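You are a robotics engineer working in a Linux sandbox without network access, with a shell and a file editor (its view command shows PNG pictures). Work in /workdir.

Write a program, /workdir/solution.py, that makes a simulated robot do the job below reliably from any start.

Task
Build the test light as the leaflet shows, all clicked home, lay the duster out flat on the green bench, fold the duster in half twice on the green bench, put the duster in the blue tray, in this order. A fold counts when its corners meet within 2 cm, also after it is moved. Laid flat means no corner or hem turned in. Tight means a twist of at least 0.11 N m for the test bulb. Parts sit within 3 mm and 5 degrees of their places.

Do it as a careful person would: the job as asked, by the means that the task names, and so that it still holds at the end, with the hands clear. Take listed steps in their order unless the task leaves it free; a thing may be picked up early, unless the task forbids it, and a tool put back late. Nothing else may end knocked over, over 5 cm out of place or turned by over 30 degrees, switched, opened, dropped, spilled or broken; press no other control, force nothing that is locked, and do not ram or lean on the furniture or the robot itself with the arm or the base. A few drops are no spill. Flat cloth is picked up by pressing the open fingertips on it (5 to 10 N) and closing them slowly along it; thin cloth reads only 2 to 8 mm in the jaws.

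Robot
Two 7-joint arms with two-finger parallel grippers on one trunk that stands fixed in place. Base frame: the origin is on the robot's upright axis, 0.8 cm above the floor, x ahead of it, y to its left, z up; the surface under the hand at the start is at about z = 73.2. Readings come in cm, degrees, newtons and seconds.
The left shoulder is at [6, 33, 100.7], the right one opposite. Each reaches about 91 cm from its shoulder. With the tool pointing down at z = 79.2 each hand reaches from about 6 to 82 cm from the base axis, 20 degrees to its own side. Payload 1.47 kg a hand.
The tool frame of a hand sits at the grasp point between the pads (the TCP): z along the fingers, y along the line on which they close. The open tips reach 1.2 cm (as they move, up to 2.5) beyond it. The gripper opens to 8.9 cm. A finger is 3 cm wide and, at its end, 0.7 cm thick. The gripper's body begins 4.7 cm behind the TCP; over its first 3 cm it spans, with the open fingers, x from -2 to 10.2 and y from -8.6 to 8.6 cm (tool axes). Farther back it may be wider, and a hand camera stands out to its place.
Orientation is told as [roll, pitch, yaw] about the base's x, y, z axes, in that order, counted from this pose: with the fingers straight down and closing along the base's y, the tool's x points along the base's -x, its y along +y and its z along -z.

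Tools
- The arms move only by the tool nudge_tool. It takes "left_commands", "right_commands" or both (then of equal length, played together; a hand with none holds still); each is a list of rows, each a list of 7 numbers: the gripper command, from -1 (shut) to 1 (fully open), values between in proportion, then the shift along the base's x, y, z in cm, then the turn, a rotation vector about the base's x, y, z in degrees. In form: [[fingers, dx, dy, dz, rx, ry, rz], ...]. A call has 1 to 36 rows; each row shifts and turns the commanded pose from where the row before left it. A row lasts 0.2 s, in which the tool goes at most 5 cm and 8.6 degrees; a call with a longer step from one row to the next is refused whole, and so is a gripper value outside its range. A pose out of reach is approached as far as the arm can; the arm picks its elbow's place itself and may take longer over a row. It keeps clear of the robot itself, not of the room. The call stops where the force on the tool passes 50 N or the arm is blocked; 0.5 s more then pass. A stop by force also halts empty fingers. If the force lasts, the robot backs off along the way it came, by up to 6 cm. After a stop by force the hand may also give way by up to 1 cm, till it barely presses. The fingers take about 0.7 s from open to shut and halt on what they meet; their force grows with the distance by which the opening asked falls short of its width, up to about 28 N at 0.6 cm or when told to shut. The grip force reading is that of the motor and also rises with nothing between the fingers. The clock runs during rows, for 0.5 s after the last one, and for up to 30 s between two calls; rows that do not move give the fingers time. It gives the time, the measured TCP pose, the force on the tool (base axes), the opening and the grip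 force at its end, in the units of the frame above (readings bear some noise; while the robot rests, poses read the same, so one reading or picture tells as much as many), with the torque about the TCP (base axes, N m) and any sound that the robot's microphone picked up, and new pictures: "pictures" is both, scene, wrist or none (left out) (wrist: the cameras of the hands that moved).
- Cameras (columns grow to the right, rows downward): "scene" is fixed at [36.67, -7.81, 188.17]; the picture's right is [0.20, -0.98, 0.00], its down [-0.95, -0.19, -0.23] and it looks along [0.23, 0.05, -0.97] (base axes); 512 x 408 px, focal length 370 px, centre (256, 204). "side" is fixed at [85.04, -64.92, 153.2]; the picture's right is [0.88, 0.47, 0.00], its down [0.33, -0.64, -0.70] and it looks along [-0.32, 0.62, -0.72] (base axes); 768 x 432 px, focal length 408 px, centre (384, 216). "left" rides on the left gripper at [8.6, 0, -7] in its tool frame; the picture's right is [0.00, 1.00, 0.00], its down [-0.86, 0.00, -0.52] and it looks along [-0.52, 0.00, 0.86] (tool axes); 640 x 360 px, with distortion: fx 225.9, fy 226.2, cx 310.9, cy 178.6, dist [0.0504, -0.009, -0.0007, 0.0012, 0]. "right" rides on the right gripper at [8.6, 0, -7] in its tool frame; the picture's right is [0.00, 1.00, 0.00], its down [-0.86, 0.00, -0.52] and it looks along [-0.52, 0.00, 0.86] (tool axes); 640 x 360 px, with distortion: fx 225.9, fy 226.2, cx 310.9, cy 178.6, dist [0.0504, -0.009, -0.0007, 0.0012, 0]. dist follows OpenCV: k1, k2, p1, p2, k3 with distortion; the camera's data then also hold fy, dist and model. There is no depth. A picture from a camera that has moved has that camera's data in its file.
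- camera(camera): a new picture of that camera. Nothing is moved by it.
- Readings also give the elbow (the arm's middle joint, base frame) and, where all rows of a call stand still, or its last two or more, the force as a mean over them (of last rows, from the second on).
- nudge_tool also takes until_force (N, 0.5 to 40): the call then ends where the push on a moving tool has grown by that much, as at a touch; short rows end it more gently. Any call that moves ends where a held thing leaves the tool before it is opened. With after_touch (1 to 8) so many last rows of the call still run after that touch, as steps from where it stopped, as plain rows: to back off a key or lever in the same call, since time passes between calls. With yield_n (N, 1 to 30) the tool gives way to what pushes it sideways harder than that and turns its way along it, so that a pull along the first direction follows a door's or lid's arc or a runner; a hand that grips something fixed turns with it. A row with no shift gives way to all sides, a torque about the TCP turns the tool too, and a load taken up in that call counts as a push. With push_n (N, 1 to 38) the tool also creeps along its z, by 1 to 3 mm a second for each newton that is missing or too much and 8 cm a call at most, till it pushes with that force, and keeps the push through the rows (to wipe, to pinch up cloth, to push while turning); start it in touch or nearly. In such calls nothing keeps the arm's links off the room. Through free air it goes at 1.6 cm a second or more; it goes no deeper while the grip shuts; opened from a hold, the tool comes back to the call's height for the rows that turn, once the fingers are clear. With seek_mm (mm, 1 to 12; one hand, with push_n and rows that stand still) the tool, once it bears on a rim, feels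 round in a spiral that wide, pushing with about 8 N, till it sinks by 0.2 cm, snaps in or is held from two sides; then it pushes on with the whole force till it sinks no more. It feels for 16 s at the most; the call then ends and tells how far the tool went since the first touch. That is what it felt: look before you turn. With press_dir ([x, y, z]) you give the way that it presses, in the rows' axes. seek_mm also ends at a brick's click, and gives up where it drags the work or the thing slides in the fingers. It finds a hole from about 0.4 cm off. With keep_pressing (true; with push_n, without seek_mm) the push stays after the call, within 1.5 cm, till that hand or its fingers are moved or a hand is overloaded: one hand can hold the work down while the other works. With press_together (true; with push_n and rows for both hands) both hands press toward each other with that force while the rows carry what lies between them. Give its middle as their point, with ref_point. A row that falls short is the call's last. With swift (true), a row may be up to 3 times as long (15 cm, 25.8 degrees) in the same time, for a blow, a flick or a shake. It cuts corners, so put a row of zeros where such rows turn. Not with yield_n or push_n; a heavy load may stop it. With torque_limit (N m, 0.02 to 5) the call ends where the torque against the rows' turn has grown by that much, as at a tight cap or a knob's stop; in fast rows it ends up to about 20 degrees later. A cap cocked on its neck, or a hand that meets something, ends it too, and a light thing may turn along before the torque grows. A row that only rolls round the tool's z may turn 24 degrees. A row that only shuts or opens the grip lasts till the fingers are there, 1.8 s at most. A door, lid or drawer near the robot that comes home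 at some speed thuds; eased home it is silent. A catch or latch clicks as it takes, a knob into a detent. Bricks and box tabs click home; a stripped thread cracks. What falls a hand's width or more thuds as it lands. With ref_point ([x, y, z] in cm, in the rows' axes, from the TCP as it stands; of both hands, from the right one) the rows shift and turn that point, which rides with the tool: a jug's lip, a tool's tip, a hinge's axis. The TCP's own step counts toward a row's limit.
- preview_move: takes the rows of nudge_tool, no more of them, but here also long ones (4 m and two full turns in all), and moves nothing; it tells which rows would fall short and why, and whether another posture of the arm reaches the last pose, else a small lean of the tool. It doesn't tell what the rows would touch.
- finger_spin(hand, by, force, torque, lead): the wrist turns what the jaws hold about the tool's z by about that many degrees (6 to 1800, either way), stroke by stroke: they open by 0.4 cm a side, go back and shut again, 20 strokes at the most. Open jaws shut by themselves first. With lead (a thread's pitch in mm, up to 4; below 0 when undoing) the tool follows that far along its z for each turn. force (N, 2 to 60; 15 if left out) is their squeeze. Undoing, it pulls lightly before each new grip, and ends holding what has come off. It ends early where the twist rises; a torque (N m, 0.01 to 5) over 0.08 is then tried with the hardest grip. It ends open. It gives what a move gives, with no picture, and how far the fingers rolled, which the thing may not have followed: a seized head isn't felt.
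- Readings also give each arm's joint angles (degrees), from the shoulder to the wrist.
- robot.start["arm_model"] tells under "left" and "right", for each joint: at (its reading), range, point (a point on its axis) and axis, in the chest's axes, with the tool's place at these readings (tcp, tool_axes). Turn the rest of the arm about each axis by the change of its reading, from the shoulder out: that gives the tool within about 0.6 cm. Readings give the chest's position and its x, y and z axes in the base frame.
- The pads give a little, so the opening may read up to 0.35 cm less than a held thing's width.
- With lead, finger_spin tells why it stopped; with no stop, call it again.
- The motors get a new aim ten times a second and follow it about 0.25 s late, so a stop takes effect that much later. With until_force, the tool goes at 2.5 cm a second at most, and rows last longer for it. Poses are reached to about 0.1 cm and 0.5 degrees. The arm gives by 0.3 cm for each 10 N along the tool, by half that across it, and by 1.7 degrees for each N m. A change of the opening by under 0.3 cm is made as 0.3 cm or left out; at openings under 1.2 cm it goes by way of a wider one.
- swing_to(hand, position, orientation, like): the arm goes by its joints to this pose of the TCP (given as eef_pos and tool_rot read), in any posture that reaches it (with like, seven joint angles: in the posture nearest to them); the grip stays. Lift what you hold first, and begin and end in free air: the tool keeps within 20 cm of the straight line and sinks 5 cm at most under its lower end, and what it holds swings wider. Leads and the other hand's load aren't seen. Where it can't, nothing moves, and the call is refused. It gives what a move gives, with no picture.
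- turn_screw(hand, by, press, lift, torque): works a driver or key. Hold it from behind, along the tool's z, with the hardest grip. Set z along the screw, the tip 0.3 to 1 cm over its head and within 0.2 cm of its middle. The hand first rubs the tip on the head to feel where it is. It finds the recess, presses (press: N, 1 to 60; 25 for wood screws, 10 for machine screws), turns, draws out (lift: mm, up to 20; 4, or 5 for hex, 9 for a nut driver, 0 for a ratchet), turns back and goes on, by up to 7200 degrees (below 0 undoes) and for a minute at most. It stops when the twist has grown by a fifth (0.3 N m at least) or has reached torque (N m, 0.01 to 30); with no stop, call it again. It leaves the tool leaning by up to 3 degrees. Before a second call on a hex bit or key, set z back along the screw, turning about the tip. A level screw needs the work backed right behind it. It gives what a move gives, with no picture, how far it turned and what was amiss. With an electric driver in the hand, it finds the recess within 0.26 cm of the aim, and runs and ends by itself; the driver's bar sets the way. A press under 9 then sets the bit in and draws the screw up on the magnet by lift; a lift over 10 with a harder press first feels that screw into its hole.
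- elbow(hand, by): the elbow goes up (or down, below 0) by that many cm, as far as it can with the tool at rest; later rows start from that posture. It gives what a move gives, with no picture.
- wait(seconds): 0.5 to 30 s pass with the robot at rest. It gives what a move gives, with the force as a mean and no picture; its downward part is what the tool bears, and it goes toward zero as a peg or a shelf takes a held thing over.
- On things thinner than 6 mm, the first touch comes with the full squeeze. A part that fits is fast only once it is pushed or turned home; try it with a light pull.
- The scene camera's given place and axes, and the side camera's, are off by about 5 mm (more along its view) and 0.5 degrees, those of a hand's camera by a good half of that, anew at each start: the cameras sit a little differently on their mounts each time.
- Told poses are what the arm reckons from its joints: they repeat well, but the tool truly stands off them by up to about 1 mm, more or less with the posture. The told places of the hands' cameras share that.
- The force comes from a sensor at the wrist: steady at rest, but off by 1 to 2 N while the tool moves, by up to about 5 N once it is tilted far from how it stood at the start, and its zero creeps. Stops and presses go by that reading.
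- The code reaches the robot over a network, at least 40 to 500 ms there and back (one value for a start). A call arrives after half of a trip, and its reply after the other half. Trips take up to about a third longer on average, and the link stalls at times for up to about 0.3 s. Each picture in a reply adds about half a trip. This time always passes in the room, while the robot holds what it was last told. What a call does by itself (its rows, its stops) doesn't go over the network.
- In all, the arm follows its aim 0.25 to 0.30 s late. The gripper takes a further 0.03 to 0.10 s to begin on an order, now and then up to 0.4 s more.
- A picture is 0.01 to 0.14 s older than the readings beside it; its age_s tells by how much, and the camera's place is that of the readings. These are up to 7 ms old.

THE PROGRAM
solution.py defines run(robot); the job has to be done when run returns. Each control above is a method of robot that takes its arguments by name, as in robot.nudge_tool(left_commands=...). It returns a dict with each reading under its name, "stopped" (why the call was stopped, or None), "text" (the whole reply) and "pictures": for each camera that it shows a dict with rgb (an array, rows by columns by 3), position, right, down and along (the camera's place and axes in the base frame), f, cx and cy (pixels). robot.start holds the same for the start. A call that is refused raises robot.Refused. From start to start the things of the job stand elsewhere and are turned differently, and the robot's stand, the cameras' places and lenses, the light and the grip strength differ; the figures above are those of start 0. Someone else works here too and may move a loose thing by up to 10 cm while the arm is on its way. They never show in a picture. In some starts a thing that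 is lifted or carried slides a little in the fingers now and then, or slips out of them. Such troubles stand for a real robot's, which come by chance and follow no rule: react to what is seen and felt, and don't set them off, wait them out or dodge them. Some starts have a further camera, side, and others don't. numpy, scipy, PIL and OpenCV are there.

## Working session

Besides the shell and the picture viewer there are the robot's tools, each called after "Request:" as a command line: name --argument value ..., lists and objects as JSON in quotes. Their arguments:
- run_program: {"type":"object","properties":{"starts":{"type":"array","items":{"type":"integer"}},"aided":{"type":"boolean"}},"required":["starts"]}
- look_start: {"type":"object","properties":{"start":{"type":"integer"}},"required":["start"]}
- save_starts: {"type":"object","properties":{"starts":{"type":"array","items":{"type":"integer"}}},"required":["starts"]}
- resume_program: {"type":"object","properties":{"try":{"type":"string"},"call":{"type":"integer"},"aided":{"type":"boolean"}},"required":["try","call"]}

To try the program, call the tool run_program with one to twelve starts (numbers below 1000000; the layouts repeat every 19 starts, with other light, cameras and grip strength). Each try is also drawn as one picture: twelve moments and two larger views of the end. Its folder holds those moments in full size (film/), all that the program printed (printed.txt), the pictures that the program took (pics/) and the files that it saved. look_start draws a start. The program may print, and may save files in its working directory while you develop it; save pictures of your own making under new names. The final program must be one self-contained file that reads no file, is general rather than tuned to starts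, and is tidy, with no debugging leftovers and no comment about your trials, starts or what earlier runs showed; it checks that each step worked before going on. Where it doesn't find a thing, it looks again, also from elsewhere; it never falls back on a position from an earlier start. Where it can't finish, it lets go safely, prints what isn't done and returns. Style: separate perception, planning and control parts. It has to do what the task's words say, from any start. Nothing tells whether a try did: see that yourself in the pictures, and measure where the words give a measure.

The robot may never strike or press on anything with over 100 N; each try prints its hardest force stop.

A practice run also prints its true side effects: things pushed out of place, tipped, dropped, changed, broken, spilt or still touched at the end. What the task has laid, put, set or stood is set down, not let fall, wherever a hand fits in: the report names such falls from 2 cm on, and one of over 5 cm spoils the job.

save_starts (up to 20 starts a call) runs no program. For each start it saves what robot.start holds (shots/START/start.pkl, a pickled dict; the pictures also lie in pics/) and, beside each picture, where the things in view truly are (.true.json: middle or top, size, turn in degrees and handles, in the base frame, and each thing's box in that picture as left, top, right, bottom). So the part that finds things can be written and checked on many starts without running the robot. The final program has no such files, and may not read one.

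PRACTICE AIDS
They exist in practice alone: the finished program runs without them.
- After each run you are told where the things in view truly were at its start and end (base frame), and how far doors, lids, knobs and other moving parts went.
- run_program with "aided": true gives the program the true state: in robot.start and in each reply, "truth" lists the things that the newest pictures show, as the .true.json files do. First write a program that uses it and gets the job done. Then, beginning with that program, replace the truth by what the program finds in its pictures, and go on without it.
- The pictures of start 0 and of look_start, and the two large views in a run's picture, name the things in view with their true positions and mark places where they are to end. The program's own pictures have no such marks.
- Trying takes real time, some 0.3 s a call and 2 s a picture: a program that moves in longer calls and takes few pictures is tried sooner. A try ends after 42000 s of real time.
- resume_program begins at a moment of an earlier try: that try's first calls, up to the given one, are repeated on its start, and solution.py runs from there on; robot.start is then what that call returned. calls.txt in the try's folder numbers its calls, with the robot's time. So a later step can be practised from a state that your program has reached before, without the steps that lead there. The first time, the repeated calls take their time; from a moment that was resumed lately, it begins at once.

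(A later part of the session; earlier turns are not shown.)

View /workdir/m.png

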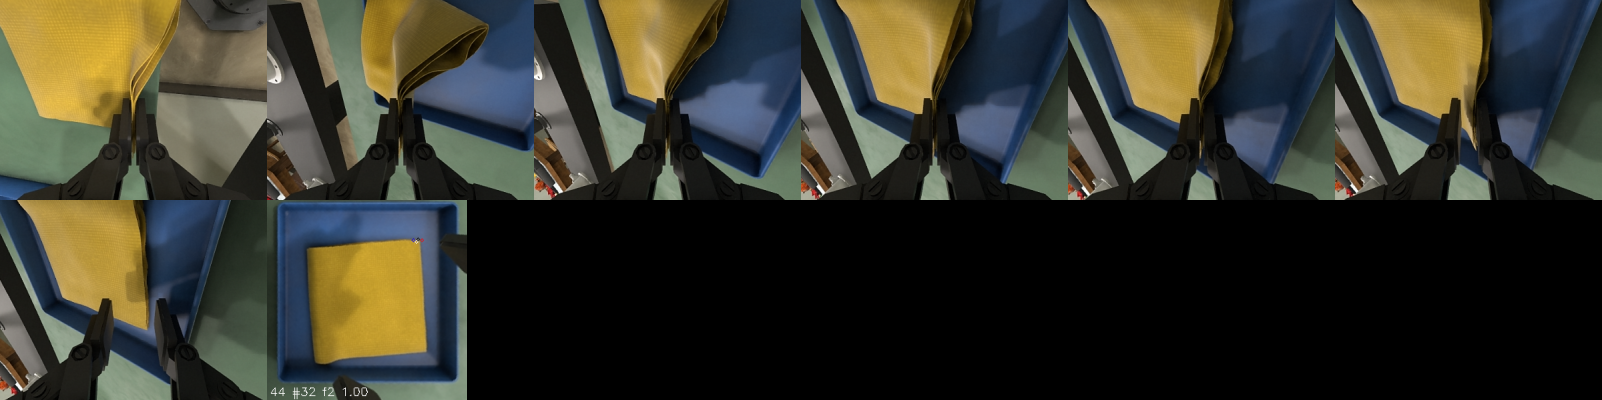

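```bash
cd /workdir && cat > /tmp/e.py <<'E'
import sys; sys.path.insert(0,'dev'); from ed import *
sub('10','STOW_ASIDE = 3.5','STOW_ASIDE = 3.0')
sub('55','''    along: np.ndarray
    cost: float''','''    along: np.ndarray
    way_up: int
    cost: float''')
sub('55','hem[:2], way, cost)','hem[:2], way, way_up, cost)')
sub('55','''    LEANS = np.array([30, 24, 18, 12, 6])
''','''    LEANS = np.array([30, 24, 18, 12, 6])
    LEAN_COSTS = (30 - LEANS) ** 2 / 50
''')
sub('55','def best(self, hand, options, costs, opening, lowest=np.inf):','def best(self, hand, options, costs, opening, roomy=0.6, lowest=np.inf):')
sub('55','opening, 0.2, 0.6, lowest)','opening, 0.2, roomy, lowest)')
sub('55','def carry(self, scoops, y, along, onward, approach, landings):','def carry(self, scoops, y, along, onward, approach, landings, roomy=0.6):')
sub('55','cost + (30 - self.LEANS) ** 2 / 50, Scoop.RELEASE[-1], lowest)','cost + self.LEAN_COSTS, Scoop.RELEASE[-1], roomy, lowest)')
sub('55','[(7, 4), (12, 10)], approach, landings))','[(7, 4), (12, 10)], approach, landings, roomy=2))')
sub('55','''    def first_fold(self''','''    def shifted_landing(self, carry, offsets):
        """The landing with as much of each hand's offset as keeps it clear."""
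        shares, paths = np.array([1, 0.75, 0.5, 0]), []
        for scoop, offset in zip(carry.scoops, offsets):
            options = [scoop.landing(at_height(carry.hem + share * offset, 0), carry.along, carry.way_up, lean, [])
                       for share in shares for lean in self.LEANS]
            costs = 20 * (1 - shares[:, None]) * length(offset) + self.LEAN_COSTS
            paths.append(self.best(scoop.hand, options, costs.ravel(), Scoop.RELEASE[-1])[0])
        return np.stack(paths, 1)

    def first_fold(self''')
sub('80','''DUSTER_SIDE / 2).mean(0) - 0.5 * carry.along)''','''DUSTER_SIDE / 2).mean(0) - 0.5 * carry.along])''')
sub('80','''self.fold_over(team, carry, self.find_hem''','''self.fold_over(team, carry, [self.find_hem''')
sub('80','pose_of(at_height(offsets, 0)) @ carry.landing','self.planner.shifted_landing(carry, offsets)')
sub('80','''                duster = self.look()
''','''                duster, self.planner = self.look(), FoldPlanner(self.scene, self.cell.hands)
''')
sub('80','FoldPlanner(self.scene, self.cell.hands).first_fold','self.planner.first_fold')
sub('80','''        planner, lengthwise = FoldPlanner(self.scene, self.cell.hands), duster.axes(self.folds[0])[1]
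        carry = self.prepare(duster, planner, planner.second_fold,''','''        lengthwise = duster.axes(self.folds[0])[1]
        carry = self.prepare(duster, self.planner.second_fold,''')
sub('80','''        planner, way = FoldPlanner(self.scene, self.cell.hands), self.handiest''','''        self.planner, way = FoldPlanner(self.scene, self.cell.hands), self.handiest''')
sub('80','self.prepare(duster, planner, lambda ends: planner.stow','self.prepare(duster, lambda ends: self.planner.stow')
sub('80','def prepare(self, duster, planner, plan, way)','def prepare(self, duster, plan, way)')
sub('80','abs(planner.edge','abs(self.planner.edge')
sub('80',', planner.scooping_place',', self.planner.scooping_place')
sub('80','self.cell, self.scene, self.hand = cell, cell.scene, cell.use(cell.left)','self.cell, self.scene, self.hand, self.planner = cell, cell.scene, cell.use(cell.left), None')
E
python /tmp/e.py; echo "LIMIT[0]=600; STOP=9; RESUME={17:'126_start17/c108'}" > dev/v.py; ./build.sh dev/trace.py dev/x1.py dev/v.py
```

```text
(no output)
```

Request:
resume_program --try "126_start17" --call 108 --aided true

```text
start 17: the program ran to its end; ended at 389 s after 94 calls; force stops 0; side effects: none; picture: runs/140_start17/film.png
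truly, at the start (base frame, cm): skirt ring middle [47.5, -20.7, 75.0], turned -105.0 degrees; bulb holder middle [44.0, -10.1, 76.1], turned 86.0 degrees; test bulb middle [66.4, -5.6, 78.0], turned -78.0 degrees; switch module middle [49.1, -14.3, 75.2], turned -2.0 degrees; fuse bridge middle [70.8, 1.2, 74.8], turned 74.0 degrees; pilot neon middle [49.3, -0.8, 74.8], turned -160.0 degrees; probe terminal middle [47.4, -4.8, 74.8], turned -27.0 degrees; duster middle [58.9, 19.4, 75.6], its own corners [[50.6, 23.6, 74.1], [56.0, 15.1, 74.2], [63.3, 19.4, 76.8], [64.8, 29.7, 74.2]], 29% lying open; green bench top [72.4, -30.2, 74.1], turned -90.0 degrees; blue tray top [57.7, 43.3, 74.5], turned -90.0 degrees; solder reel middle [58.9, -42.2, 78.4], turned -90.0 degrees; folded beige shorts middle [55.6, -44.7, 76.5], turned -89.0 degrees; folded beige shorts middle [53.8, -46.2, 74.8], turned -92.0 degrees; red tape middle [52.4, -50.7, 78.2], turned -90.0 degrees; blue tray middle [57.7, 43.3, 75.5], turned -90.0 degrees
truly, at the end (base frame, cm): skirt ring middle [47.5, -20.7, 75.0], turned -105.0 degrees; bulb holder middle [44.0, -10.1, 76.1], turned 86.0 degrees; test bulb middle [66.4, -5.6, 78.0], turned -78.0 degrees; switch module middle [49.1, -14.3, 75.2], turned -2.0 degrees; fuse bridge middle [71.5, -0.1, 74.8], turned 55.0 degrees; pilot neon middle [50.0, -2.7, 74.8], turned -71.0 degrees; probe terminal middle [47.3, -5.0, 74.7], turned -117.0 degrees; duster middle [58.6, 42.7, 74.9], its own corners [[51.3, 37.1, 75.0], [51.0, 37.9, 74.6], [50.9, 37.6, 74.5], [51.2, 37.9, 74.9]], 26% lying open; green bench top [72.4, -30.2, 74.1], turned -90.0 degrees; blue tray top [57.7, 43.3, 74.5], turned -90.0 degrees; blue tray middle [57.7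, 43.3, 75.5], turned -90.0 degrees; red tape middle [52.4, -50.7, 78.2], turned -90.0 degrees; folded beige shorts middle [55.6, -44.7, 76.5], turned -89.0 degrees; folded beige shorts middle [53.8, -46.2, 74.8], turned -92.0 degrees; solder reel middle [58.9, -42.2, 78.4], turned -90.0 degrees
```

```bash
cd /workdir && ./lg.sh 140 18 90
cat > dg.sh <<'E'
#!/bin/bash
# one line per run: cloth digest
for d in /workdir/runs/$1*; do echo -n "$(basename $d | sed 's/.*start//')($(( $(basename $d | sed 's/.*start//') % 19 ))) $(grep -c STATE $d/log.txt)p $(grep STATE $d/log.txt | tail -1 | awk '{print $NF}') $(grep -c ' f0 ' $d/log.txt)f0: "; sed -n '/ folder /,$p' $d/log.txt | grep -E " look .* f[12] | scoop |PRINT|EXC|STOPPED|heard" | awk '{ if ($2=="look") printf "%s=%s%s|", $5,$6,($8=="0"?"!":""); else if ($2=="scoop") printf "[%s%s]|",$5,($6~/^y/?"":" "$6); else { $1=""; printf "{%s}|", substr($0,2,70)} }' | sed 's/PRINT //g; s/The duster: //g; s/; looking again.//g' | tr '|' '\n' | uniq | tr '\n' ' ' | cut -c1-${2:-420}; echo; done
E
chmod +x dg.sh
```

```text
 scoop #18 l 0.15 0.15 y42 z 3.5 2.5
 hem #25 -19. 27. -4.2 -2.1 -3.1 -1.4 true -5.2 11.6 -0.6 -3.1 -
look 17 #31 f1 0.37 v7 1 a0.99 -16.8 25.2 13. 13.3 27.3 27.8 -6.4 -6.4 -6
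traceerr look PicklingError"Cant pickle <class <run_path>.FoldPlanner>: import of
look 17 #40 f1 0.46 v8 1 a0.99 -10.3 28.1 13.2 13.2 26.8 27.6 -6.6 -6.5 -6
traceerr look PicklingError"Cant pickle <class <run_path>.FoldPlanner>: import of
 plan l-0:0/25:10>24 w180 c2
 scoop #45 l 0.2 y28 z 2.4 2.1
 elbow #47 l  45 1 -19 157 -17 14 -48
 hem #50  3. 28. 0.8 -0.5 -0.1 0.1 true -0.2 -6.5 0.2 0.2 -6.8 0
look 17 #58 f2 0.77 v13 1 a1.01 -2.6 28.  13.9 13.5 13.5 13.5 -6.3 -6.2 -6.
traceerr look PicklingError"Cant pickle <class <run_path>.FoldPlanner>: import of
look 17 #72 f2 0.77 v15 1 a1.03 -17.2 26.  14.4 13.5 13.5 13.6 -6.6 -6.5 -
traceerr look PicklingError"Cant pickle <class <run_path>.FoldPlanner>: import of
 plan l-0:0/25:10>18 w-0 c3
 scoop #80 l 0.32 y23 z 3.8 3.2 2.9 2.7
look 17 #87 f2 0.94 v19 1 a1.01 -1.5 54.5 14. 13.2 13.9 13.4 -6.4 -6.8 -6.
traceerr look PicklingError"Cant pickle <class <run_path>.FoldPlanner>: import of
```

```bash
cd /workdir && sed -i "s/not in('cell','scene','hand','lay')/not in('cell','scene','hand','planner')/" dev/trace.py && ./build.sh dev/trace.py dev/w1.py dev/w2.py
```

```text
(no output)
```

Request:
run_program --starts '[57,58,60,62,63,64,66,70,71,72,73,75]' --aided true

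```text
start 57: the program ran to its end; ended at 1006 s after 609 calls; force stops 0; side effects: none; picture: runs/141_start57/film.png
truly, at the start (base frame, cm): skirt ring middle [49.9, 7.2, 75.1], turned -20.0 degrees; bulb holder middle [47.7, -13.7, 76.2], turned -111.0 degrees; test bulb middle [46.7, -5.9, 76.2], turned -150.0 degrees; switch module middle [41.1, -17.2, 75.4], turned -87.0 degrees; fuse bridge middle [73.8, -14.7, 74.9], turned 166.0 degrees; pilot neon middle [56.5, 2.7, 74.9], turned -66.0 degrees; probe terminal middle [74.8, -7.2, 74.9], turned -104.0 degrees; duster middle [63.7, 20.2, 76.1], its own corners [[54.6, 23.7, 74.3], [59.8, 17.1, 74.3], [67.5, 6.4, 75.5], [69.7, 28.3, 74.3]], 32% lying open; green bench top [69.8, -27.5, 74.2], turned -94.0 degrees; blue tray top [60.3, 47.0, 74.6], turned -94.0 degrees; solder reel middle [55.4, -38.4, 78.6], turned -94.0 degrees; folded beige shorts middle [52.0, -40.7, 76.6], turned -93.0 degrees; folded beige shorts middle [50.0, -42.1, 75.0], turned -96.0 degrees; red tape middle [48.3, -46.4, 78.4], turned -94.0 degrees; blue tray middle [60.3, 47.0, 75.6], turned -94.0 degrees
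truly, at the end (base frame, cm): skirt ring middle [59.0, -2.9, 79.1], turned 68.0 degrees; bulb holder middle [59.1, -2.9, 78.4], turned -14.0 degrees; test bulb middle [59.1, -2.9, 82.2], turned 93.0 degrees; switch module middle [58.7, -8.6, 77.6], turned -94.0 degrees; fuse bridge middle [60.3, -14.0, 77.5], turned -95.0 degrees; pilot neon middle [56.4, -11.9, 77.5], turned -113.0 degrees; probe terminal middle [56.2, -14.9, 77.5], turned -106.0 degrees; duster middle [61.4, 46.1, 75.3], its own corners [[54.0, 41.2, 74.9], [54.3, 41.2, 74.8], [53.8, 41.3, 74.7], [53.9, 41.3, 75.0]], 24% lying open; green bench top [69.8, -27.5, 74.2], turned -94.0 degrees; blue tray top [60.3, 47.0, 74.6], turned -94.0 degrees; red tape middle [48.3, -46.4, 78.4], turned -94.0 degrees; folded beige shorts middle [52.0, -40.7, 76.6], turned -93.0 degrees; solder reel middle [55.4, -38.4, 78.6], turned -94.0 degrees; folded beige shorts middle [50.0, -42.1, 75.0], turned -96.0 degrees; blue tray middle [60.3, 47.0, 75.6], turned -94.0 degrees; dish middle [73.4, -45.8, 75.3], turned -94.0 degrees

start 58: the program ran to its end; ended at 1120 s after 657 calls; force stops 0; side effects: none; picture: runs/141_start58/film.png
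truly, at the start (base frame, cm): skirt ring middle [29.2, 4.3, 74.3], turned 155.0 degrees; bulb holder middle [36.5, -14.9, 75.4], turned 42.0 degrees; test bulb middle [60.8, -0.6, 75.3], turned -124.0 degrees; switch module middle [34.4, -6.9, 74.6], turned -50.0 degrees; fuse bridge middle [59.7, -20.1, 74.1], turned -92.0 degrees; pilot neon middle [48.5, 9.2, 74.1], turned 148.0 degrees; probe terminal middle [67.1, -17.6, 74.1], turned -98.0 degrees; duster middle [38.2, 28.9, 75.0], its own corners [[30.1, 32.9, 73.5], [34.1, 25.7, 73.5], [40.7, 24.1, 77.0], [46.3, 36.4, 73.7]], 31% lying open; green bench top [58.4, -21.1, 73.4], turned -86.0 degrees; blue tray top [38.3, 51.1, 73.8], turned -86.0 degrees; solder reel middle [45.8, -34.1, 77.7], turned -86.0 degrees; folded beige shorts middle [42.7, -36.8, 75.8], turned -85.0 degrees; folded beige shorts middle [40.9, -38.5, 74.2], turned -87.0 degrees; red tape middle [39.9, -43.0, 77.6], turned -86.0 degrees; blue tray middle [38.3, 51.1, 74.8], turned -86.0 degrees; leaflet middle [77.3, 10.6, 86.7], turned -91.0 degrees
truly, at the end (base frame, cm): skirt ring middle [44.3, 1.6, 78.3], turned -121.0 degrees; bulb holder middle [44.3, 1.6, 77.6], turned 134.0 degrees; test bulb middle [44.3, 1.6, 81.3], turned 111.0 degrees; switch module middle [44.7, -4.1, 76.8], turned 94.0 degrees; fuse bridge middle [47.0, -9.2, 76.7], turned 94.0 degrees; pilot neon middle [42.9, -7.7, 76.7], turned -81.0 degrees; probe terminal middle [43.1, -10.7, 76.7], turned -168.0 degrees; duster middle [38.0, 24.5, 73.5], its own corners [[49.3, 39.9, 73.5], [22.7, 36.0, 73.8], [26.6, 8.9, 73.5], [53.4, 13.4, 73.6]], 97% lying open; green bench top [58.4, -21.1, 73.4], turned -86.0 degrees; blue tray top [38.3, 51.1,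 73.8], turned -86.0 degrees; red tape middle [39.9, -43.0, 77.6], turned -86.0 degrees; solder reel middle [45.8, -34.1, 77.7], turned -86.0 degrees; folded beige shorts middle [42.7, -36.8, 75.8], turned -85.0 degrees; folded beige shorts middle [40.9, -38.5, 74.2], turned -87.0 degrees; dish middle [64.6, -38.7, 74.5], turned -86.0 degrees; grey shorts middle [50.7, -78.3, 76.8], its own corners (two of the hem, then the upper outer ends) [[46.1, -77.5, 73.5], [47.9, -90.4, 73.5], [58.3, -89.6, 74.0], [59.8, -74.6, 73.6]], the middle of its top edge [53.3, -85.6, 73.5], 18% lying open
The skirt ring: stopped (right hand): the held thing left the tool; the commanded pose is now the measured one; looking again.
The test bulb: swing_to was refused: it found no way there; nothing moved; looking again.
The duster: the hands can't reach its corners; looking again.
The duster: the hands can't reach its corners; looking again.
The duster: the hands can't reach its corners; looking again.
The duster: the hands can't reach its corners; looking again.
The duster: the hands can't reach its corners; looking again.

start 60: the program ran to its end; ended at 1330 s after 699 calls; force stops 0; side effects: none; picture: runs/141_start60/film.png
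truly, at the start (base frame, cm): skirt ring middle [37.4, -26.3, 74.2], turned 69.0 degrees; bulb holder middle [42.4, 4.3, 75.3], turned -37.0 degrees; test bulb middle [54.0, -4.7, 75.2], turned 40.0 degrees; switch module middle [44.3, -7.7, 74.5], turned 173.0 degrees; fuse bridge middle [34.6, -18.3, 74.0], turned -163.0 degrees; pilot neon middle [31.3, -12.6, 74.0], turned -121.0 degrees; probe terminal middle [61.7, -35.2, 74.0], turned 73.0 degrees; duster middle [46.4, 14.1, 75.3], its own corners [[43.4, 23.8, 73.4], [40.3, 14.0, 73.4], [46.2, 12.5, 76.5], [56.0, 15.1, 73.5]], 27% lying open; green bench top [59.1, -35.8, 73.3], turned -97.0 degrees; blue tray top [53.3, 39.0, 73.7], turned -97.0 degrees; solder reel middle [44.3, -46.0, 77.6], turned -97.0 degrees; folded beige shorts middle [40.7, -48.2, 75.7], turned -96.0 degrees; blue tray middle [53.3, 39.0, 74.7], turned -97.0 degrees; folded beige shorts middle [38.7, -49.4, 74.1], turned -98.0 degrees; red tape middle [36.8, -53.7, 77.5], turned -97.0 degrees
truly, at the end (base frame, cm): skirt ring middle [49.6, -10.7, 78.2], turned 163.0 degrees; bulb holder middle [49.6, -10.7, 77.5], turned 55.0 degrees; test bulb middle [49.6, -10.7, 81.2], turned 116.0 degrees; switch module middle [48.9, -16.4, 76.7], turned -98.0 degrees; fuse bridge middle [50.3, -21.9, 76.6], turned 83.0 degrees; pilot neon middle [46.5, -19.6, 76.6], turned 101.0 degrees; probe terminal middle [46.2, -22.6, 76.6], turned -94.0 degrees; duster middle [54.6, 40.4, 74.0], its own corners [[59.0, 32.4, 73.9], [59.3, 32.4, 73.9], [59.3, 32.3, 74.0], [58.9, 32.6, 73.8]], 26% lying open; green bench top [59.1, -35.8, 73.3], turned -97.0 degrees; blue tray top [53.3, 39.0, 73.7], turned -97.0 degrees; red tape middle [36.8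, -53.7, 77.5], turned -97.0 degrees; solder reel middle [44.3, -46.0, 77.6], turned -97.0 degrees; folded beige shorts middle [40.7, -48.2, 75.7], turned -96.0 degrees; folded beige shorts middle [38.7, -49.4, 74.1], turned -98.0 degrees; blue tray middle [53.3, 39.0, 74.7], turned -97.0 degrees; dish middle [61.9, -54.2, 74.4], turned -97.0 degrees
The duster: its hem wasn't caught well; looking again.

start 62: the program ran to its end; ended at 1180 s after 635 calls; force stops 0; side effects: none; picture: runs/141_start62/film.png
truly, at the start (base frame, cm): skirt ring middle [34.1, -12.0, 74.5], turned -160.0 degrees; bulb holder middle [29.0, -4.1, 75.6], turned -80.0 degrees; test bulb middle [33.4, 5.0, 75.5], turned -70.0 degrees; switch module middle [57.0, -8.7, 74.7], turned -85.0 degrees; fuse bridge middle [56.2, 11.4, 74.3], turned 114.0 degrees; pilot neon middle [35.3, -5.8, 74.3], turned -128.0 degrees; probe terminal middle [56.9, -20.8, 74.3], turned -84.0 degrees; duster middle [44.5, 18.4, 75.3], its own corners [[37.2, 25.3, 75.5], [37.8, 15.9, 73.6], [40.6, 6.2, 76.4], [52.0, 22.4, 73.6]], 33% lying open; green bench top [56.7, -27.3, 73.6], turned -94.0 degrees; blue tray top [46.4, 47.0, 74.0], turned -94.0 degrees; solder reel middle [42.4, -38.4, 77.9], turned -94.0 degrees; blue tray middle [46.4, 47.0, 75.0], turned -94.0 degrees; folded beige shorts middle [39.0, -40.8, 76.0], turned -92.0 degrees; folded beige shorts middle [37.1, -42.1, 74.3], turned -95.0 degrees; leaflet middle [73.6, -11.8, 86.8], turned -103.0 degrees
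truly, at the end (base frame, cm): skirt ring middle [45.7, -2.8, 78.5], turned -25.0 degrees; bulb holder middle [45.7, -2.9, 77.8], turned 10.0 degrees; test bulb middle [45.7, -2.9, 81.5], turned 131.0 degrees; switch module middle [45.3, -8.6, 76.9], turned -94.0 degrees; fuse bridge middle [47.0, -14.0, 76.9], turned -94.0 degrees; pilot neon middle [43.1, -11.9, 76.8], turned -54.0 degrees; probe terminal middle [42.9, -14.9, 76.9], turned -140.0 degrees; duster middle [45.1, 46.5, 74.3], its own corners [[51.6, 40.1, 74.2], [52.1, 41.1, 74.1], [52.4, 40.7, 74.0], [51.9, 40.8, 74.3]], 27% lying open; green bench top [56.7, -27.3, 73.6], turned -94.0 degrees; blue tray top [46.4, 47.0, 74.0], turned -94.0 degrees; red tape middle [35.4, -46.5, 77.7], turned -94.0 degrees; solder reel middle [42.4, -38.4, 77.9], turned -94.0 degrees; blue tray middle [46.4, 47.0, 75.0], turned -94.0 degrees; folded beige shorts middle [39.0, -40.8, 76.0], turned -92.0 degrees; folded beige shorts middle [37.1, -42.1, 74.3], turned -95.0 degrees; dish middle [60.5, -45.6, 74.7], turned -94.0 degrees

start 63: the program ran to its end; ended at 296 s after 166 calls; force stops 0; side effects: none; picture: runs/141_start63/film.png
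truly, at the start (base frame, cm): skirt ring middle [47.5, -4.3, 74.5], turned 3.0 degrees; bulb holder middle [40.4, -2.6, 75.6], turned -11.0 degrees; test bulb middle [72.0, 1.7, 75.6], turned 21.0 degrees; switch module middle [41.1, -23.0, 74.8], turned 96.0 degrees; fuse bridge middle [62.0, 1.8, 74.3], turned -10.0 degrees; pilot neon middle [47.3, 10.0, 74.3], turned 140.0 degrees; probe terminal middle [36.1, -18.9, 74.3], turned -36.0 degrees; duster middle [52.6, 18.7, 75.5], its own corners [[45.4, 25.4, 73.7], [49.7, 16.0, 73.8], [53.0, 5.6, 77.2], [63.3, 25.9, 73.7]], 36% lying open; green bench top [67.9, -27.5, 73.6], turned -87.0 degrees; blue tray top [49.5, 45.3, 74.0], turned -87.0 degrees; solder reel middle [55.0, -40.1, 78.0], turned -87.0 degrees; folded beige shorts middle [51.9, -42.8, 76.1], turned -86.0 degrees; folded beige shorts middle [50.1, -44.4, 74.4], turned -89.0 degrees; blue tray middle [49.5, 45.3, 75.0], turned -87.0 degrees; red tape middle [48.9, -48.9, 77.8], turned -87.0 degrees
truly, at the end (base frame, cm): skirt ring middle [47.0, -4.2, 74.5], turned -2.0 degrees; bulb holder middle [46.8, -5.0, 76.8], turned -137.0 degrees; test bulb middle [72.0, 1.7, 75.6], turned 21.0 degrees; switch module middle [41.1, -23.0, 74.8], turned 96.0 degrees; fuse bridge middle [62.0, 1.8, 74.3], turned -10.0 degrees; pilot neon middle [47.3, 10.0, 74.3], turned 140.0 degrees; probe terminal middle [36.1, -18.9, 74.3], turned -36.0 degrees; duster middle [52.6, 18.7, 75.5], its own corners [[45.4, 25.4, 73.7], [49.7, 16.0, 73.8], [53.0, 5.6, 77.2], [63.3, 25.9, 73.7]], 36% lying open; green bench top [67.9, -27.5, 73.6], turned -87.0 degrees; blue tray top [49.5, 45.3, 74.0], turned -87.0 degrees; red tape middle [48.9, -48.9, 77.8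], turned -87.0 degrees; blue tray middle [49.5, 45.3, 75.0], turned -87.0 degrees; folded beige shorts middle [51.9, -42.8, 76.1], turned -86.0 degrees; folded beige shorts middle [50.1, -44.4, 74.4], turned -89.0 degrees; solder reel middle [55.0, -40.1, 78.0], turned -87.0 degrees; grey shorts middle [59.0, -84.4, 77.0], its own corners (two of the hem, then the upper outer ends) [[54.4, -83.5, 73.8], [55.9, -96.5, 73.8], [66.3, -95.9, 74.2], [68.2, -80.9, 73.9]], the middle of its top edge [61.4, -91.8, 73.8], 18% lying open
The bulb holder: stopped (right hand): the held thing left the tool; the commanded pose is now the measured one; looking again.
Stopped because the bulb holder is nowhere to be seen. Not done: fit the bulb holder; fit the skirt ring; fit the test bulb; fit the switch; fit the fuse bridge; fit the probe terminal; fit the pilot neon; lay the duster flat, fold it twice and put it in the tray.

start 64: the program ran to its end; ended at 1419 s after 857 calls; force stops 0; side effects: none; picture: runs/141_start64/film.png
truly, at the start (base frame, cm): skirt ring middle [37.2, 1.5, 74.1], turned 119.0 degrees; bulb holder middle [36.5, -6.6, 75.2], turned 66.0 degrees; test bulb middle [56.5, -0.3, 75.1], turned -125.0 degrees; switch module middle [43.1, -7.6, 74.4], turned 42.0 degrees; fuse bridge middle [68.3, -15.0, 73.9], turned 59.0 degrees; pilot neon middle [60.3, -22.5, 73.9], turned -152.0 degrees; probe terminal middle [60.8, -13.8, 73.9], turned -110.0 degrees; duster middle [45.6, 19.7, 75.1], its own corners [[35.0, 22.8, 73.4], [42.5, 15.8, 73.3], [50.0, 7.5, 74.5], [48.8, 27.8, 73.4]], 32% lying open; green bench top [67.4, -26.0, 73.2], turned -79.0 degrees; blue tray top [39.1, 43.4, 73.6], turned -79.0 degrees; solder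 reel middle [56.4, -40.3, 77.6], turned -79.0 degrees; folded beige shorts middle [53.7, -43.4, 75.6], turned -78.0 degrees; folded beige shorts middle [52.1, -45.2, 74.0], turned -81.0 degrees; blue tray middle [39.1, 43.4, 74.6], turned -79.0 degrees; red tape middle [51.6, -49.8, 77.4], turned -79.0 degrees; leaflet middle [82.2, 5.5, 86.5], turned -76.0 degrees
truly, at the end (base frame, cm): skirt ring middle [50.8, -5.0, 78.1], turned -151.0 degrees; bulb holder middle [50.8, -5.0, 77.4], turned 157.0 degrees; test bulb middle [50.8, -5.0, 81.2], turned 96.0 degrees; switch module middle [51.8, -10.6, 76.6], turned 101.0 degrees; fuse bridge middle [54.8, -15.5, 76.5], turned 101.0 degrees; pilot neon middle [50.5, -14.4, 76.5], turned 75.0 degrees; probe terminal middle [51.1, -17.4, 76.5], turned -38.0 degrees; duster middle [42.2, 16.9, 73.3], its own corners [[25.1, 26.6, 73.3], [33.4, 1.3, 74.0], [59.0, 7.1, 73.3], [51.4, 33.3, 73.5]], 98% lying open; green bench top [67.4, -26.0, 73.2], turned -79.0 degrees; blue tray top [39.1, 43.4, 73.6], turned -79.0 degrees; red tape middle [51.6, -49.8, 77.4], turned -79.0 degrees; folded beige shorts middle [53.7, -43.4, 75.6], turned -78.0 degrees; solder reel middle [56.4, -40.3, 77.6], turned -79.0 degrees; folded beige shorts middle [52.1, -45.2, 74.0], turned -81.0 degrees; blue tray middle [39.1, 43.4, 74.6], turned -79.0 degrees; dish middle [75.7, -42.7, 74.3], turned -79.0 degrees
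The duster: its hem wasn't caught well; looking again.
The duster: there is no clear way for the hand; looking again.
The duster: there is no clear way for the hand; looking again.
The duster: there is no clear way for the hand; looking again.
The duster: there is no clear way for the hand; looking again.

start 66: the program ran to its end; ended at 1286 s after 760 calls; force stops 0; side effects: none; picture: runs/141_start66/film.png
truly, at the start (base frame, cm): skirt ring middle [46.0, -1.6, 74.4], turned -144.0 degrees; bulb holder middle [36.9, -9.4, 75.5], turned 153.0 degrees; test bulb middle [67.5, -9.0, 75.5], turned -64.0 degrees; switch module middle [44.0, 12.4, 74.7], turned -145.0 degrees; fuse bridge middle [73.1, -0.4, 74.2], turned 132.0 degrees; pilot neon middle [60.5, -20.3, 74.2], turned 128.0 degrees; probe terminal middle [68.5, -22.6, 74.2], turned 56.0 degrees; duster middle [60.7, 22.8, 75.4], its own corners [[53.8, 29.5, 74.3], [56.8, 21.3, 73.8], [60.6, 17.7, 77.0], [65.5, 29.3, 73.6]], 26% lying open; green bench top [63.3, -26.4, 73.5], turned -104.0 degrees; blue tray top [66.3, 48.5, 73.9], turned -104.0 degrees; solder reel middle [47.3, -34.9, 77.9], turned -104.0 degrees; folded beige shorts middle [43.5, -36.6, 75.9], turned -103.0 degrees; folded beige shorts middle [41.4, -37.6, 74.3], turned -105.0 degrees; red tape middle [39.0, -41.6, 77.7], turned -104.0 degrees; dish middle [63.9, -45.1, 74.6], turned -104.0 degrees
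truly, at the end (base frame, cm): skirt ring middle [56.8, -0.5, 78.4], turned -55.0 degrees; bulb holder middle [56.8, -0.4, 77.7], turned -112.0 degrees; test bulb middle [56.8, -0.4, 81.5], turned 116.0 degrees; switch module middle [55.5, -6.0, 76.9], turned 76.0 degrees; fuse bridge middle [56.1, -11.6, 76.8], turned -104.0 degrees; pilot neon middle [52.7, -8.9, 76.8], turned -73.0 degrees; probe terminal middle [52.0, -11.8, 76.8], turned -118.0 degrees; duster middle [67.2, 47.8, 74.2], its own corners [[59.2, 45.7, 74.0], [59.1, 45.8, 74.6], [58.5, 42.9, 74.3], [58.8, 42.8, 74.0]], 29% lying open; green bench top [63.3, -26.4, 73.5], turned -104.0 degrees; blue tray top [66.3, 48.5, 73.9], turned -104.0 degrees; red tape middle [39.0, -41.6, 77.7], turned -104.0 degrees; solder reel middle [47.3, -34.9, 77.9], turned -104.0 degrees; folded beige shorts middle [43.5, -36.6, 75.9], turned -103.0 degrees; folded beige shorts middle [41.4, -37.6, 74.3], turned -105.0 degrees; dish middle [63.9, -45.1, 74.6], turned -104.0 degrees; blue tray middle [66.3, 48.5, 74.9], turned -104.0 degrees
The bulb holder: it has moved; looking again.
The duster: its hem wasn't caught well; looking again.
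The duster: its hem wasn't caught well; looking again.
The duster: its hem wasn't caught well; looking again.

start 70: the program ran to its end; ended at 1306 s after 755 calls; force stops 0; side effects: none; picture: runs/141_start70/film.png
truly, at the start (base frame, cm): skirt ring middle [44.8, 17.8, 74.9], turned 63.0 degrees; bulb holder middle [45.7, -5.9, 76.0], turned -135.0 degrees; test bulb middle [68.5, -9.5, 76.0], turned -145.0 degrees; switch module middle [42.1, 3.1, 75.2], turned -56.0 degrees; fuse bridge middle [74.6, 16.6, 74.7], turned 82.0 degrees; pilot neon middle [62.9, 12.9, 74.7], turned -58.0 degrees; probe terminal middle [51.3, -3.5, 74.7], turned 153.0 degrees; duster middle [53.4, 31.2, 76.3], its own corners [[45.1, 31.8, 74.1], [50.7, 27.1, 74.2], [53.4, 28.1, 78.3], [58.7, 40.9, 74.1]], 26% lying open; green bench top [71.8, -16.1, 74.0], turned -85.0 degrees; blue tray top [51.1, 56.0, 74.4], turned -85.0 degrees; solder reel middle [59.3, -29.1, 78.4], turned -85.0 degrees; folded beige shorts middle [56.2, -31.9, 76.5], turned -84.0 degrees; folded beige shorts middle [54.5, -33.5, 74.8], turned -87.0 degrees; red tape middle [53.5, -38.1, 78.2], turned -85.0 degrees; blue tray middle [51.1, 56.0, 75.4], turned -85.0 degrees
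truly, at the end (base frame, cm): skirt ring middle [57.5, 6.5, 79.0], turned 153.0 degrees; bulb holder middle [57.5, 6.6, 78.3], turned -43.0 degrees; test bulb middle [57.5, 6.6, 82.0], turned 70.0 degrees; switch module middle [57.9, 0.9, 77.4], turned -85.0 degrees; fuse bridge middle [60.3, -4.2, 77.4], turned -86.0 degrees; pilot neon middle [56.2, -2.8, 77.3], turned 77.0 degrees; probe terminal middle [56.4, -5.8, 77.4], turned 31.0 degrees; duster middle [52.3, 55.3, 74.8], its own corners [[45.6, 48.9, 74.8], [45.5, 49.7, 74.6], [45.2, 49.4, 74.5], [45.7, 49.3, 75.1]], 26% lying open; green bench top [71.8, -16.1, 74.0], turned -85.0 degrees; blue tray top [51.1, 56.0, 74.4], turned -85.0 degrees; red tape middle [53.5, -38.1, 78.2], turned -85.0 degrees; folded beige shorts middle [56.2, -31.9, 76.5], turned -84.0 degrees; solder reel middle [59.3, -29.1, 78.4], turned -85.0 degrees; folded beige shorts middle [54.5, -33.5, 74.8], turned -87.0 degrees; blue tray middle [51.1, 56.0, 75.4], turned -85.0 degrees; dish middle [78.2, -33.6, 75.1], turned -85.0 degrees

start 71: the program ran to its end; ended at 1430 s after 785 calls; force stops 0; side effects: none; picture: runs/141_start71/film.png
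truly, at the start (base frame, cm): skirt ring middle [37.0, -24.7, 75.9], turned 80.0 degrees; bulb holder middle [64.5, -8.6, 77.0], turned -143.0 degrees; test bulb middle [70.1, -20.8, 76.9], turned 147.0 degrees; switch module middle [44.7, -21.5, 76.1], turned -136.0 degrees; fuse bridge middle [71.9, -13.7, 75.7], turned -174.0 degrees; pilot neon middle [58.8, -35.2, 75.7], turned -47.0 degrees; probe terminal middle [67.3, -30.9, 75.7], turned -88.0 degrees; duster middle [55.6, 7.5, 76.6], its own corners [[47.0, 13.5, 75.0], [50.4, 4.1, 75.1], [54.2, -4.2, 76.3], [63.9, 14.2, 75.0]], 32% lying open; green bench top [65.5, -41.6, 75.0], turned -94.0 degrees; blue tray top [55.8, 32.8, 75.4], turned -94.0 degrees; blue tray middle [55.8, 32.8, 76.4], turned -94.0 degrees; solder reel middle [51.2, -52.6, 79.3], turned -94.0 degrees; folded beige shorts middle [47.7, -55.0, 77.4], turned -93.0 degrees; folded beige shorts middle [45.8, -56.3, 75.7], turned -95.0 degrees; red tape middle [44.1, -60.6, 79.1], turned -94.0 degrees
truly, at the end (base frame, cm): skirt ring middle [54.7, -17.1, 79.9], turned 159.0 degrees; bulb holder middle [54.7, -17.1, 79.2], turned -64.0 degrees; test bulb middle [54.7, -17.1, 82.9], turned 90.0 degrees; switch module middle [54.3, -22.8, 78.3], turned -94.0 degrees; fuse bridge middle [55.9, -28.2, 78.3], turned 86.0 degrees; pilot neon middle [52.1, -26.1, 78.2], turned -33.0 degrees; probe terminal middle [51.8, -29.1, 78.3], turned -167.0 degrees; duster middle [54.6, 32.3, 75.7], its own corners [[61.4, 25.7, 75.4], [61.6, 26.9, 75.5], [61.7, 26.6, 75.4], [61.2, 26.4, 75.7]], 27% lying open; green bench top [65.5, -41.6, 75.0], turned -94.0 degrees; blue tray top [55.8, 32.8, 75.4], turned -94.0 degrees; red tape middle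 [44.1, -60.6, 79.1], turned -94.0 degrees; folded beige shorts middle [47.7, -55.0, 77.4], turned -93.0 degrees; solder reel middle [51.2, -52.6, 79.3], turned -94.0 degrees; blue tray middle [55.8, 32.8, 76.4], turned -94.0 degrees; folded beige shorts middle [45.8, -56.3, 75.7], turned -95.0 degrees; dish middle [69.2, -59.9, 76.1], turned -94.0 degrees

start 72: the program ran to its end; ended at 1306 s after 699 calls; force stops 0; side effects: none; picture: runs/141_start72/film.png
truly, at the start (base frame, cm): skirt ring middle [40.3, -15.8, 75.3], turned 154.0 degrees; bulb holder middle [47.6, -14.9, 76.4], turned 41.0 degrees; test bulb middle [71.5, -17.4, 76.3], turned -80.0 degrees; switch module middle [42.3, 3.6, 75.5], turned 33.0 degrees; fuse bridge middle [72.3, 3.3, 75.1], turned 74.0 degrees; pilot neon middle [53.0, -0.2, 75.1], turned -151.0 degrees; probe terminal middle [78.1, 6.5, 75.1], turned 135.0 degrees; duster middle [60.0, 13.0, 76.5], its own corners [[52.0, 18.4, 74.4], [55.0, 9.6, 74.5], [57.7, 8.0, 79.2], [62.5, 18.9, 74.4]], 23% lying open; green bench top [68.7, -27.0, 74.4], turned -97.0 degrees; blue tray top [62.6, 47.8, 74.8], turned -97.0 degrees; solder reel middle [53.9, -37.3, 78.7], turned -97.0 degrees; folded beige shorts middle [50.4, -39.4, 76.8], turned -96.0 degrees; folded beige shorts middle [48.3, -40.7, 75.1], turned -98.0 degrees; red tape middle [46.5, -44.9, 78.6], turned -97.0 degrees
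truly, at the end (base frame, cm): skirt ring middle [59.1, -2.0, 79.3], turned -132.0 degrees; bulb holder middle [59.1, -2.0, 78.6], turned 114.0 degrees; test bulb middle [59.1, -2.0, 82.3], turned 77.0 degrees; switch module middle [58.5, -7.6, 77.7], turned -97.0 degrees; fuse bridge middle [59.8, -13.1, 77.7], turned -97.0 degrees; pilot neon middle [56.1, -10.8, 77.6], turned -84.0 degrees; probe terminal middle [55.7, -13.8, 77.7], turned -60.0 degrees; duster middle [63.4, 47.3, 75.1], its own corners [[56.7, 47.0, 75.2], [56.7, 47.2, 75.3], [55.9, 41.8, 75.1], [56.1, 41.6, 74.8]], 26% lying open; green bench top [68.7, -27.0, 74.4], turned -97.0 degrees; blue tray top [62.6, 47.8, 74.8], turned -97.0 degrees; red tape middle [46.5, -44.9, 78.6], turned -97.0 degrees; folded beige shorts middle [50.4, -39.4, 76.8], turned -96.0 degrees; solder reel middle [53.9, -37.3, 78.7], turned -97.0 degrees; folded beige shorts middle [48.3, -40.7, 75.1], turned -98.0 degrees; blue tray middle [62.6, 47.8, 75.8], turned -97.0 degrees; dish middle [71.6, -45.4, 75.5], turned -97.0 degrees
The duster: its hem wasn't caught well; looking again.
The duster: its hem wasn't caught well; looking again.

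start 73: the program ran to its end; ended at 1428 s after 766 calls; force stops 1, the hardest at 62 N; side effects: none; picture: runs/141_start73/film.png
truly, at the start (base frame, cm): skirt ring middle [36.4, 0.4, 74.9], turned -64.0 degrees; bulb holder middle [54.6, 24.3, 76.0], turned 142.0 degrees; test bulb middle [41.4, 13.3, 75.9], turned 180.0 degrees; switch module middle [35.3, 30.5, 75.2], turned 71.0 degrees; fuse bridge middle [44.9, 21.2, 74.7], turned 59.0 degrees; pilot neon middle [65.0, 25.9, 74.7], turned 72.0 degrees; probe terminal middle [67.9, 19.6, 74.7], turned -24.0 degrees; duster middle [48.5, 39.1, 75.6], its own corners [[38.8, 40.5, 74.1], [46.3, 34.9, 74.1], [50.8, 37.5, 77.1], [50.8, 50.3, 74.3]], 29% lying open; green bench top [67.2, -4.9, 74.0], turned -78.0 degrees; blue tray top [36.8, 63.7, 74.4], turned -78.0 degrees; solder reel middle [56.6, -19.5, 78.4], turned -78.0 degrees; folded beige shorts middle [54.0, -22.7, 76.4], turned -76.0 degrees; folded beige shorts middle [52.5, -24.6, 74.8], turned -79.0 degrees; red tape middle [52.1, -29.2, 78.2], turned -78.0 degrees; blue tray middle [36.8, 63.7, 75.4], turned -78.0 degrees; dish middle [76.0, -21.4, 75.1], turned -78.0 degrees
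truly, at the end (base frame, cm): skirt ring middle [50.0, 15.6, 78.9], turned 26.0 degrees; bulb holder middle [50.0, 15.6, 78.2], turned -128.0 degrees; test bulb middle [50.0, 15.6, 82.0], turned 120.0 degrees; switch module middle [51.2, 10.0, 77.4], turned -78.0 degrees; fuse bridge middle [54.3, 5.3, 77.3], turned -78.0 degrees; pilot neon middle [50.0, 6.2, 77.3], turned -86.0 degrees; probe terminal middle [50.6, 3.2, 77.3], turned 159.0 degrees; duster middle [37.7, 63.7, 74.7], its own corners [[32.5, 56.0, 74.6], [32.5, 56.6, 74.5], [31.6, 56.8, 74.9], [32.2, 56.8, 74.7]], 27% lying open; green bench top [67.2, -4.9, 74.0], turned -78.0 degrees; blue tray top [36.8, 63.7, 74.4], turned -78.0 degrees; red tape middle [52.1, -29.2, 78.2], turned -78.0 degrees; blue tray middle [36.8, 63.7, 75.4], turned -78.0 degrees; folded beige shorts middle [54.0, -22.7, 76.4], turned -76.0 degrees; solder reel middle [56.6, -19.5, 78.4], turned -78.0 degrees; folded beige shorts middle [52.5, -24.6, 74.8], turned -79.0 degrees; dish middle [76.0, -21.4, 75.1], turned -78.0 degrees
The probe terminal: stopped (left hand): the force on the tool passed its limit at 62 N (the readings are from after the stop); the commanded pose is now the measured one; looking again.

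start 75: the program ran to its end; ended at 1081 s after 659 calls; force stops 0; side effects: none; picture: runs/141_start75/film.png
truly, at the start (base frame, cm): skirt ring middle [39.2, -20.0, 74.5], turned -164.0 degrees; bulb holder middle [57.1, -4.7, 75.6], turned -81.0 degrees; test bulb middle [68.7, -20.5, 75.5], turned -95.0 degrees; switch module middle [51.4, -2.7, 74.7], turned 167.0 degrees; fuse bridge middle [40.7, -5.2, 74.3], turned -162.0 degrees; pilot neon middle [46.8, -15.8, 74.3], turned 110.0 degrees; probe terminal middle [62.4, -30.7, 74.3], turned 97.0 degrees; duster middle [58.7, 15.2, 75.5], its own corners [[51.6, 22.6, 73.6], [53.3, 13.7, 73.6], [58.7, 11.4, 76.7], [65.3, 20.8, 73.6]], 26% lying open; green bench top [66.4, -36.7, 73.6], turned -98.0 degrees; blue tray top [62.1, 38.2, 74.0], turned -98.0 degrees; solder reel middle [51.3, -46.6, 77.9], turned -98.0 degrees; folded beige shorts middle [47.8, -48.7, 76.0], turned -97.0 degrees; folded beige shorts middle [45.7, -49.9, 74.3], turned -100.0 degrees; red tape middle [43.7, -54.1, 77.7], turned -98.0 degrees; blue tray middle [62.1, 38.2, 75.0], turned -98.0 degrees
truly, at the end (base frame, cm): skirt ring middle [57.4, -11.5, 78.5], turned -83.0 degrees; bulb holder middle [57.5, -11.5, 77.8], turned -1.0 degrees; test bulb middle [57.5, -11.5, 81.5], turned 17.0 degrees; switch module middle [56.6, -17.1, 76.9], turned -98.0 degrees; fuse bridge middle [57.8, -22.6, 76.9], turned -98.0 degrees; pilot neon middle [54.1, -20.3, 76.8], turned -77.0 degrees; probe terminal middle [53.7, -23.2, 76.9], turned 87.0 degrees; duster middle [61.2, 38.1, 74.3], its own corners [[67.7, 36.0, 74.5], [67.5, 36.4, 74.4], [67.0, 30.8, 74.0], [67.0, 30.6, 74.1]], 26% lying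 open; green bench top [66.4, -36.7, 73.6], turned -98.0 degrees; blue tray top [62.1, 38.2, 74.0], turned -98.0 degrees; red tape middle [43.7, -54.1, 77.7], turned -98.0 degrees; folded beige shorts middle [47.8, -48.7, 76.0], turned -97.0 degrees; blue tray middle [62.1, 38.2, 75.0], turned -98.0 degrees; solder reel middle [51.3, -46.6, 77.9], turned -98.0 degrees; folded beige shorts middle [45.7, -49.9, 74.3], turned -100.0 degrees; dish middle [68.8, -55.2, 74.7], turned -98.0 degrees
The duster: its hem wasn't caught well; looking again.
```

```bash
cd /workdir; ./dg.sh 141
```

```text
57(0) 7p t748 5f0: [0.17 0.17] f1=1.38 f1=1.54 [0.2] f2=0.73 f2=0.85 [0.33] f2=0.52 

58(1) 7p t1011 9f0: {#645 the hands can't reach its corners; looking agai} {#648 the hands can't reach its corners; looking agai} {#651 the hands can't reach its corners; looking agai} {#654 the hands can't reach its corners; looking agai} {#657 the hands can't reach its corners; looking agai} {EXC Done() [('run', 2424), ('run', 2265), ('do_job', 2257), ('finish',} 

60(3) 7p t1000 4f0: [0.15 0.15] f1=0.52 f1=0.51 [0.0] {#630 its hem wasn't caught well} f1=0.51 [0.2] f2=1.04 f2=1.00 [0.32] f2=0.54 

62(5) 7p t890 5f0: [0.16 0.16] f1=0.51 f1=0.62 [0.2] f2=0.92 f2=1.05 [0.32] f2=1.12 

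63(6) 0p  0f0: 
64(7) 7p t836 29f0: [0.0 0.15] {#591 its hem wasn't caught well} {#848 there is no clear way for the hand; looking aga} {#851 there is no clear way for the hand; looking aga} {#854 there is no clear way for the hand; looking aga} {#857 there is no clear way for the hand; looking aga} {EXC Done() [('run', 2424), ('run', 2265), ('do_job', 2257), ('finish',} 

66(9) 7p t866 5f0: [0.15 0.15] f1=2.89 f1=3.04 [0.18] f2=3.26 f2=3.07 [0.18] {#662 its hem wasn't caught well} f2=3.30 f2=3.26 [0.15] {#692 its hem wasn't caught well} f2=3.49 f2=3.60 [0.18] {#720 its hem wasn't caught well} f2=3.35 f2=3.26 [0.33] f2=3.07 

70(13) 7p t1036 5f0: [0.16 0.16] f1=1.14 f1=1.02 [0.19] f2=0.91 [0.32] f2=0.83 

71(14) 7p t1154 5f0: [0.16 0.16] f1=0.81 [0.19] f2=1.34 f2=1.35 [0.32] f2=1.22 

72(15) 7p t899 5f0: [0.16 0.16] f1=5.30 f1=5.32 [0.16] {#602 its hem wasn't caught well} f1=5.39 {# 615 nudge_tool STOPPED stopped in row 3 (left hand): the held thing } f1=5.57 [0.21] f2=5.70 f2=5.72 [0.21] {#659 its hem wasn't caught well} f2=5.58 f2=5.56 [0.39] f2=5.65 

73(16) 7p t1088 7f0: [0.15 0.15] f1=1.14 f1=1.10 [0.19] f2=1.04 f2=1.16 [0.3] f2=1.24 

75(18) 7p t777 5f0: [0.11 0.16] f1=5.67 f1=5.64 [0.19] f2=5.91 f2=5.90 [0.19] {#621 its hem wasn't caught well} f2=5.92 f2=5.96 [0.35] f2=5.83 
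```

```bash
cd /workdir && for k in 66 72 75 57 64; do echo == $k; grep -m1 -B1 -A6 "at edge" runs/141_start$k/log.txt | cut -c6-190 | sed "s/  */ /g; s/[][,'()]//g" | head -6; done; python - <<'E'
import glob,cv2,numpy as np,re
rows=[]
for k in (66,72,75,57):
    d='/workdir/runs/141_start%d'%k; L=[l for l in open(d+'/log.txt') if ' look ' in l and 'traceerr' not in l]; i=[n for n,l in enumerate(L) if ' f1 ' in l][0]
    rows.append(np.vstack([cv2.imread(d+'/top%02d.png'%j) for j in (i-1,i)]))
cv2.imwrite('/workdir/m.png',np.hstack(rows))
E
```

```text
== 66
look 66 #589 f0 0.95 v101 1 a0.96 -4.6 28.2 
 at edge #597 -24.2 43.7 0.  -24.3 16.9 -0.  6.3 4.8
 plan l+-10:0/20:10>30 r+0:0/25:10>30 w0 c4
 scoop #601 l 0.15 0.15 y42 z 3.2 2.2
 hem #608 -19. 27. -3.3 -1.6 -3.3 -1.1 true -4.9 11.8 -2.4 -4.3 -15.2 -1.1  0.8 -0. 1.6 -0.5 -0. 0.5
look 66 #614 f1 2.89 v106 1 a0.89 -16.5 25.3 12. 12. 27.2 27.1 -5.8 -6.3 -6.8 -7.4 13.4 -13.5 -14.1 13.2 0.0 0.0 -2.6 -2.4 oh0.0/1.0
== 72
look 72 #560 f0 0.96 v92 1 a0.97 -4.4 28.7 
 at edge #568 -23.8 43.7 0.2 -24.2 16.4 -0.1 5.7 3.7
 plan l+-10:0/20:10>18 r+0:0/25:10>30 w0 c8
 scoop #572 l 0.16 0.16 y42 z 3.1 2.6
 hem #579 -9. 27. -0.8 -1.2 0.2 -0.4 true -1.1 12.4 -0.0 0.0 -14.5 -0.0  0.7 -0.1 1.2 -0.3 0. 0.9
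look 72 #586 f1 5.30 v97 1 a0.98 -2.5 26.3 13.3 13.1 26.9 27.8 -1.9 -2.6 -7.2 -6.9 12.8 -13.4 -13.8 13.1 1.9 2.4 -0.0 -0.0
== 75
look 75 #547 f0 0.96 v84 1 a0.97 -4.5 28.3 
 at edge #555 -24.1 43.7 -0.7 -24.3 16.4 0.1 3.6 4.1
 plan l+-10:0/20:10>18 r+0:0/25:10>30 w0 c8
 scoop #559 l 0.11 0.16 y42 z 3.2 1.5
 hem #566 -9. 27. -2.9 -2.9 -0.9 -2.2 true -3.3 10.8 -0.1 -1.2 -16.2 -0.1  0.9 -0. 2.5 -0.5 0. 0.7
look 75 #576 f1 5.67 v90 1 a0.99 -4.3 24.3 13.3 13.3 26.8 27.9 -2.7 -1.9 -7.2 -7.1 13.3 -13.3 -13.6 13.6 1.8 1.9 -0.1 -0.1
== 57
look 57 #522 f0 0.95 v86 1 a0.95 -5.5 28.  
 at edge #530 -24.3 43.5 0.1 -24. 16.7 0.1 5.3 4.9
 plan l+-10:0/20:10>18 r+0:0/25:10>30 w0 c9
 scoop #534 l 0.17 0.17 y42 z 2.8 2.1
 hem #541 -9. 27. -0.6 -1.5 0.0 -0.9 true -0.7 12.2 -0.0 0.1 -14.9 -0.0 0. 0. 1.8 -0.8 -0. 1.2
look 57 #548 f1 1.38 v91 1 a0.98 -3.2 26.2 13.5 13.1 27. 27.7 -6.3 -6.1 -6.8 -6.6 12.4 -13.6 -13.8 13.4 0.9 0.1 -0.0 -0.0
== 64
look 64 #577 f0 0.96 v94 1 a0.97 -5.1 27.5 
 at edge #585 -24.2 37. -0.9 -24.6 10. -0.1 4.1 6.0
 plan l-24:0/15:-12>30 r+10:0/20:10>18 w-180 c61
 scoop #589 l 0.0 0.15 y35 z 1.7
PRINT #591 The duster: its hem wasnt caught well; looking again.
look 64 #598 f0 0.96 v97 0 a0.95 -10.3 22.8 
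```

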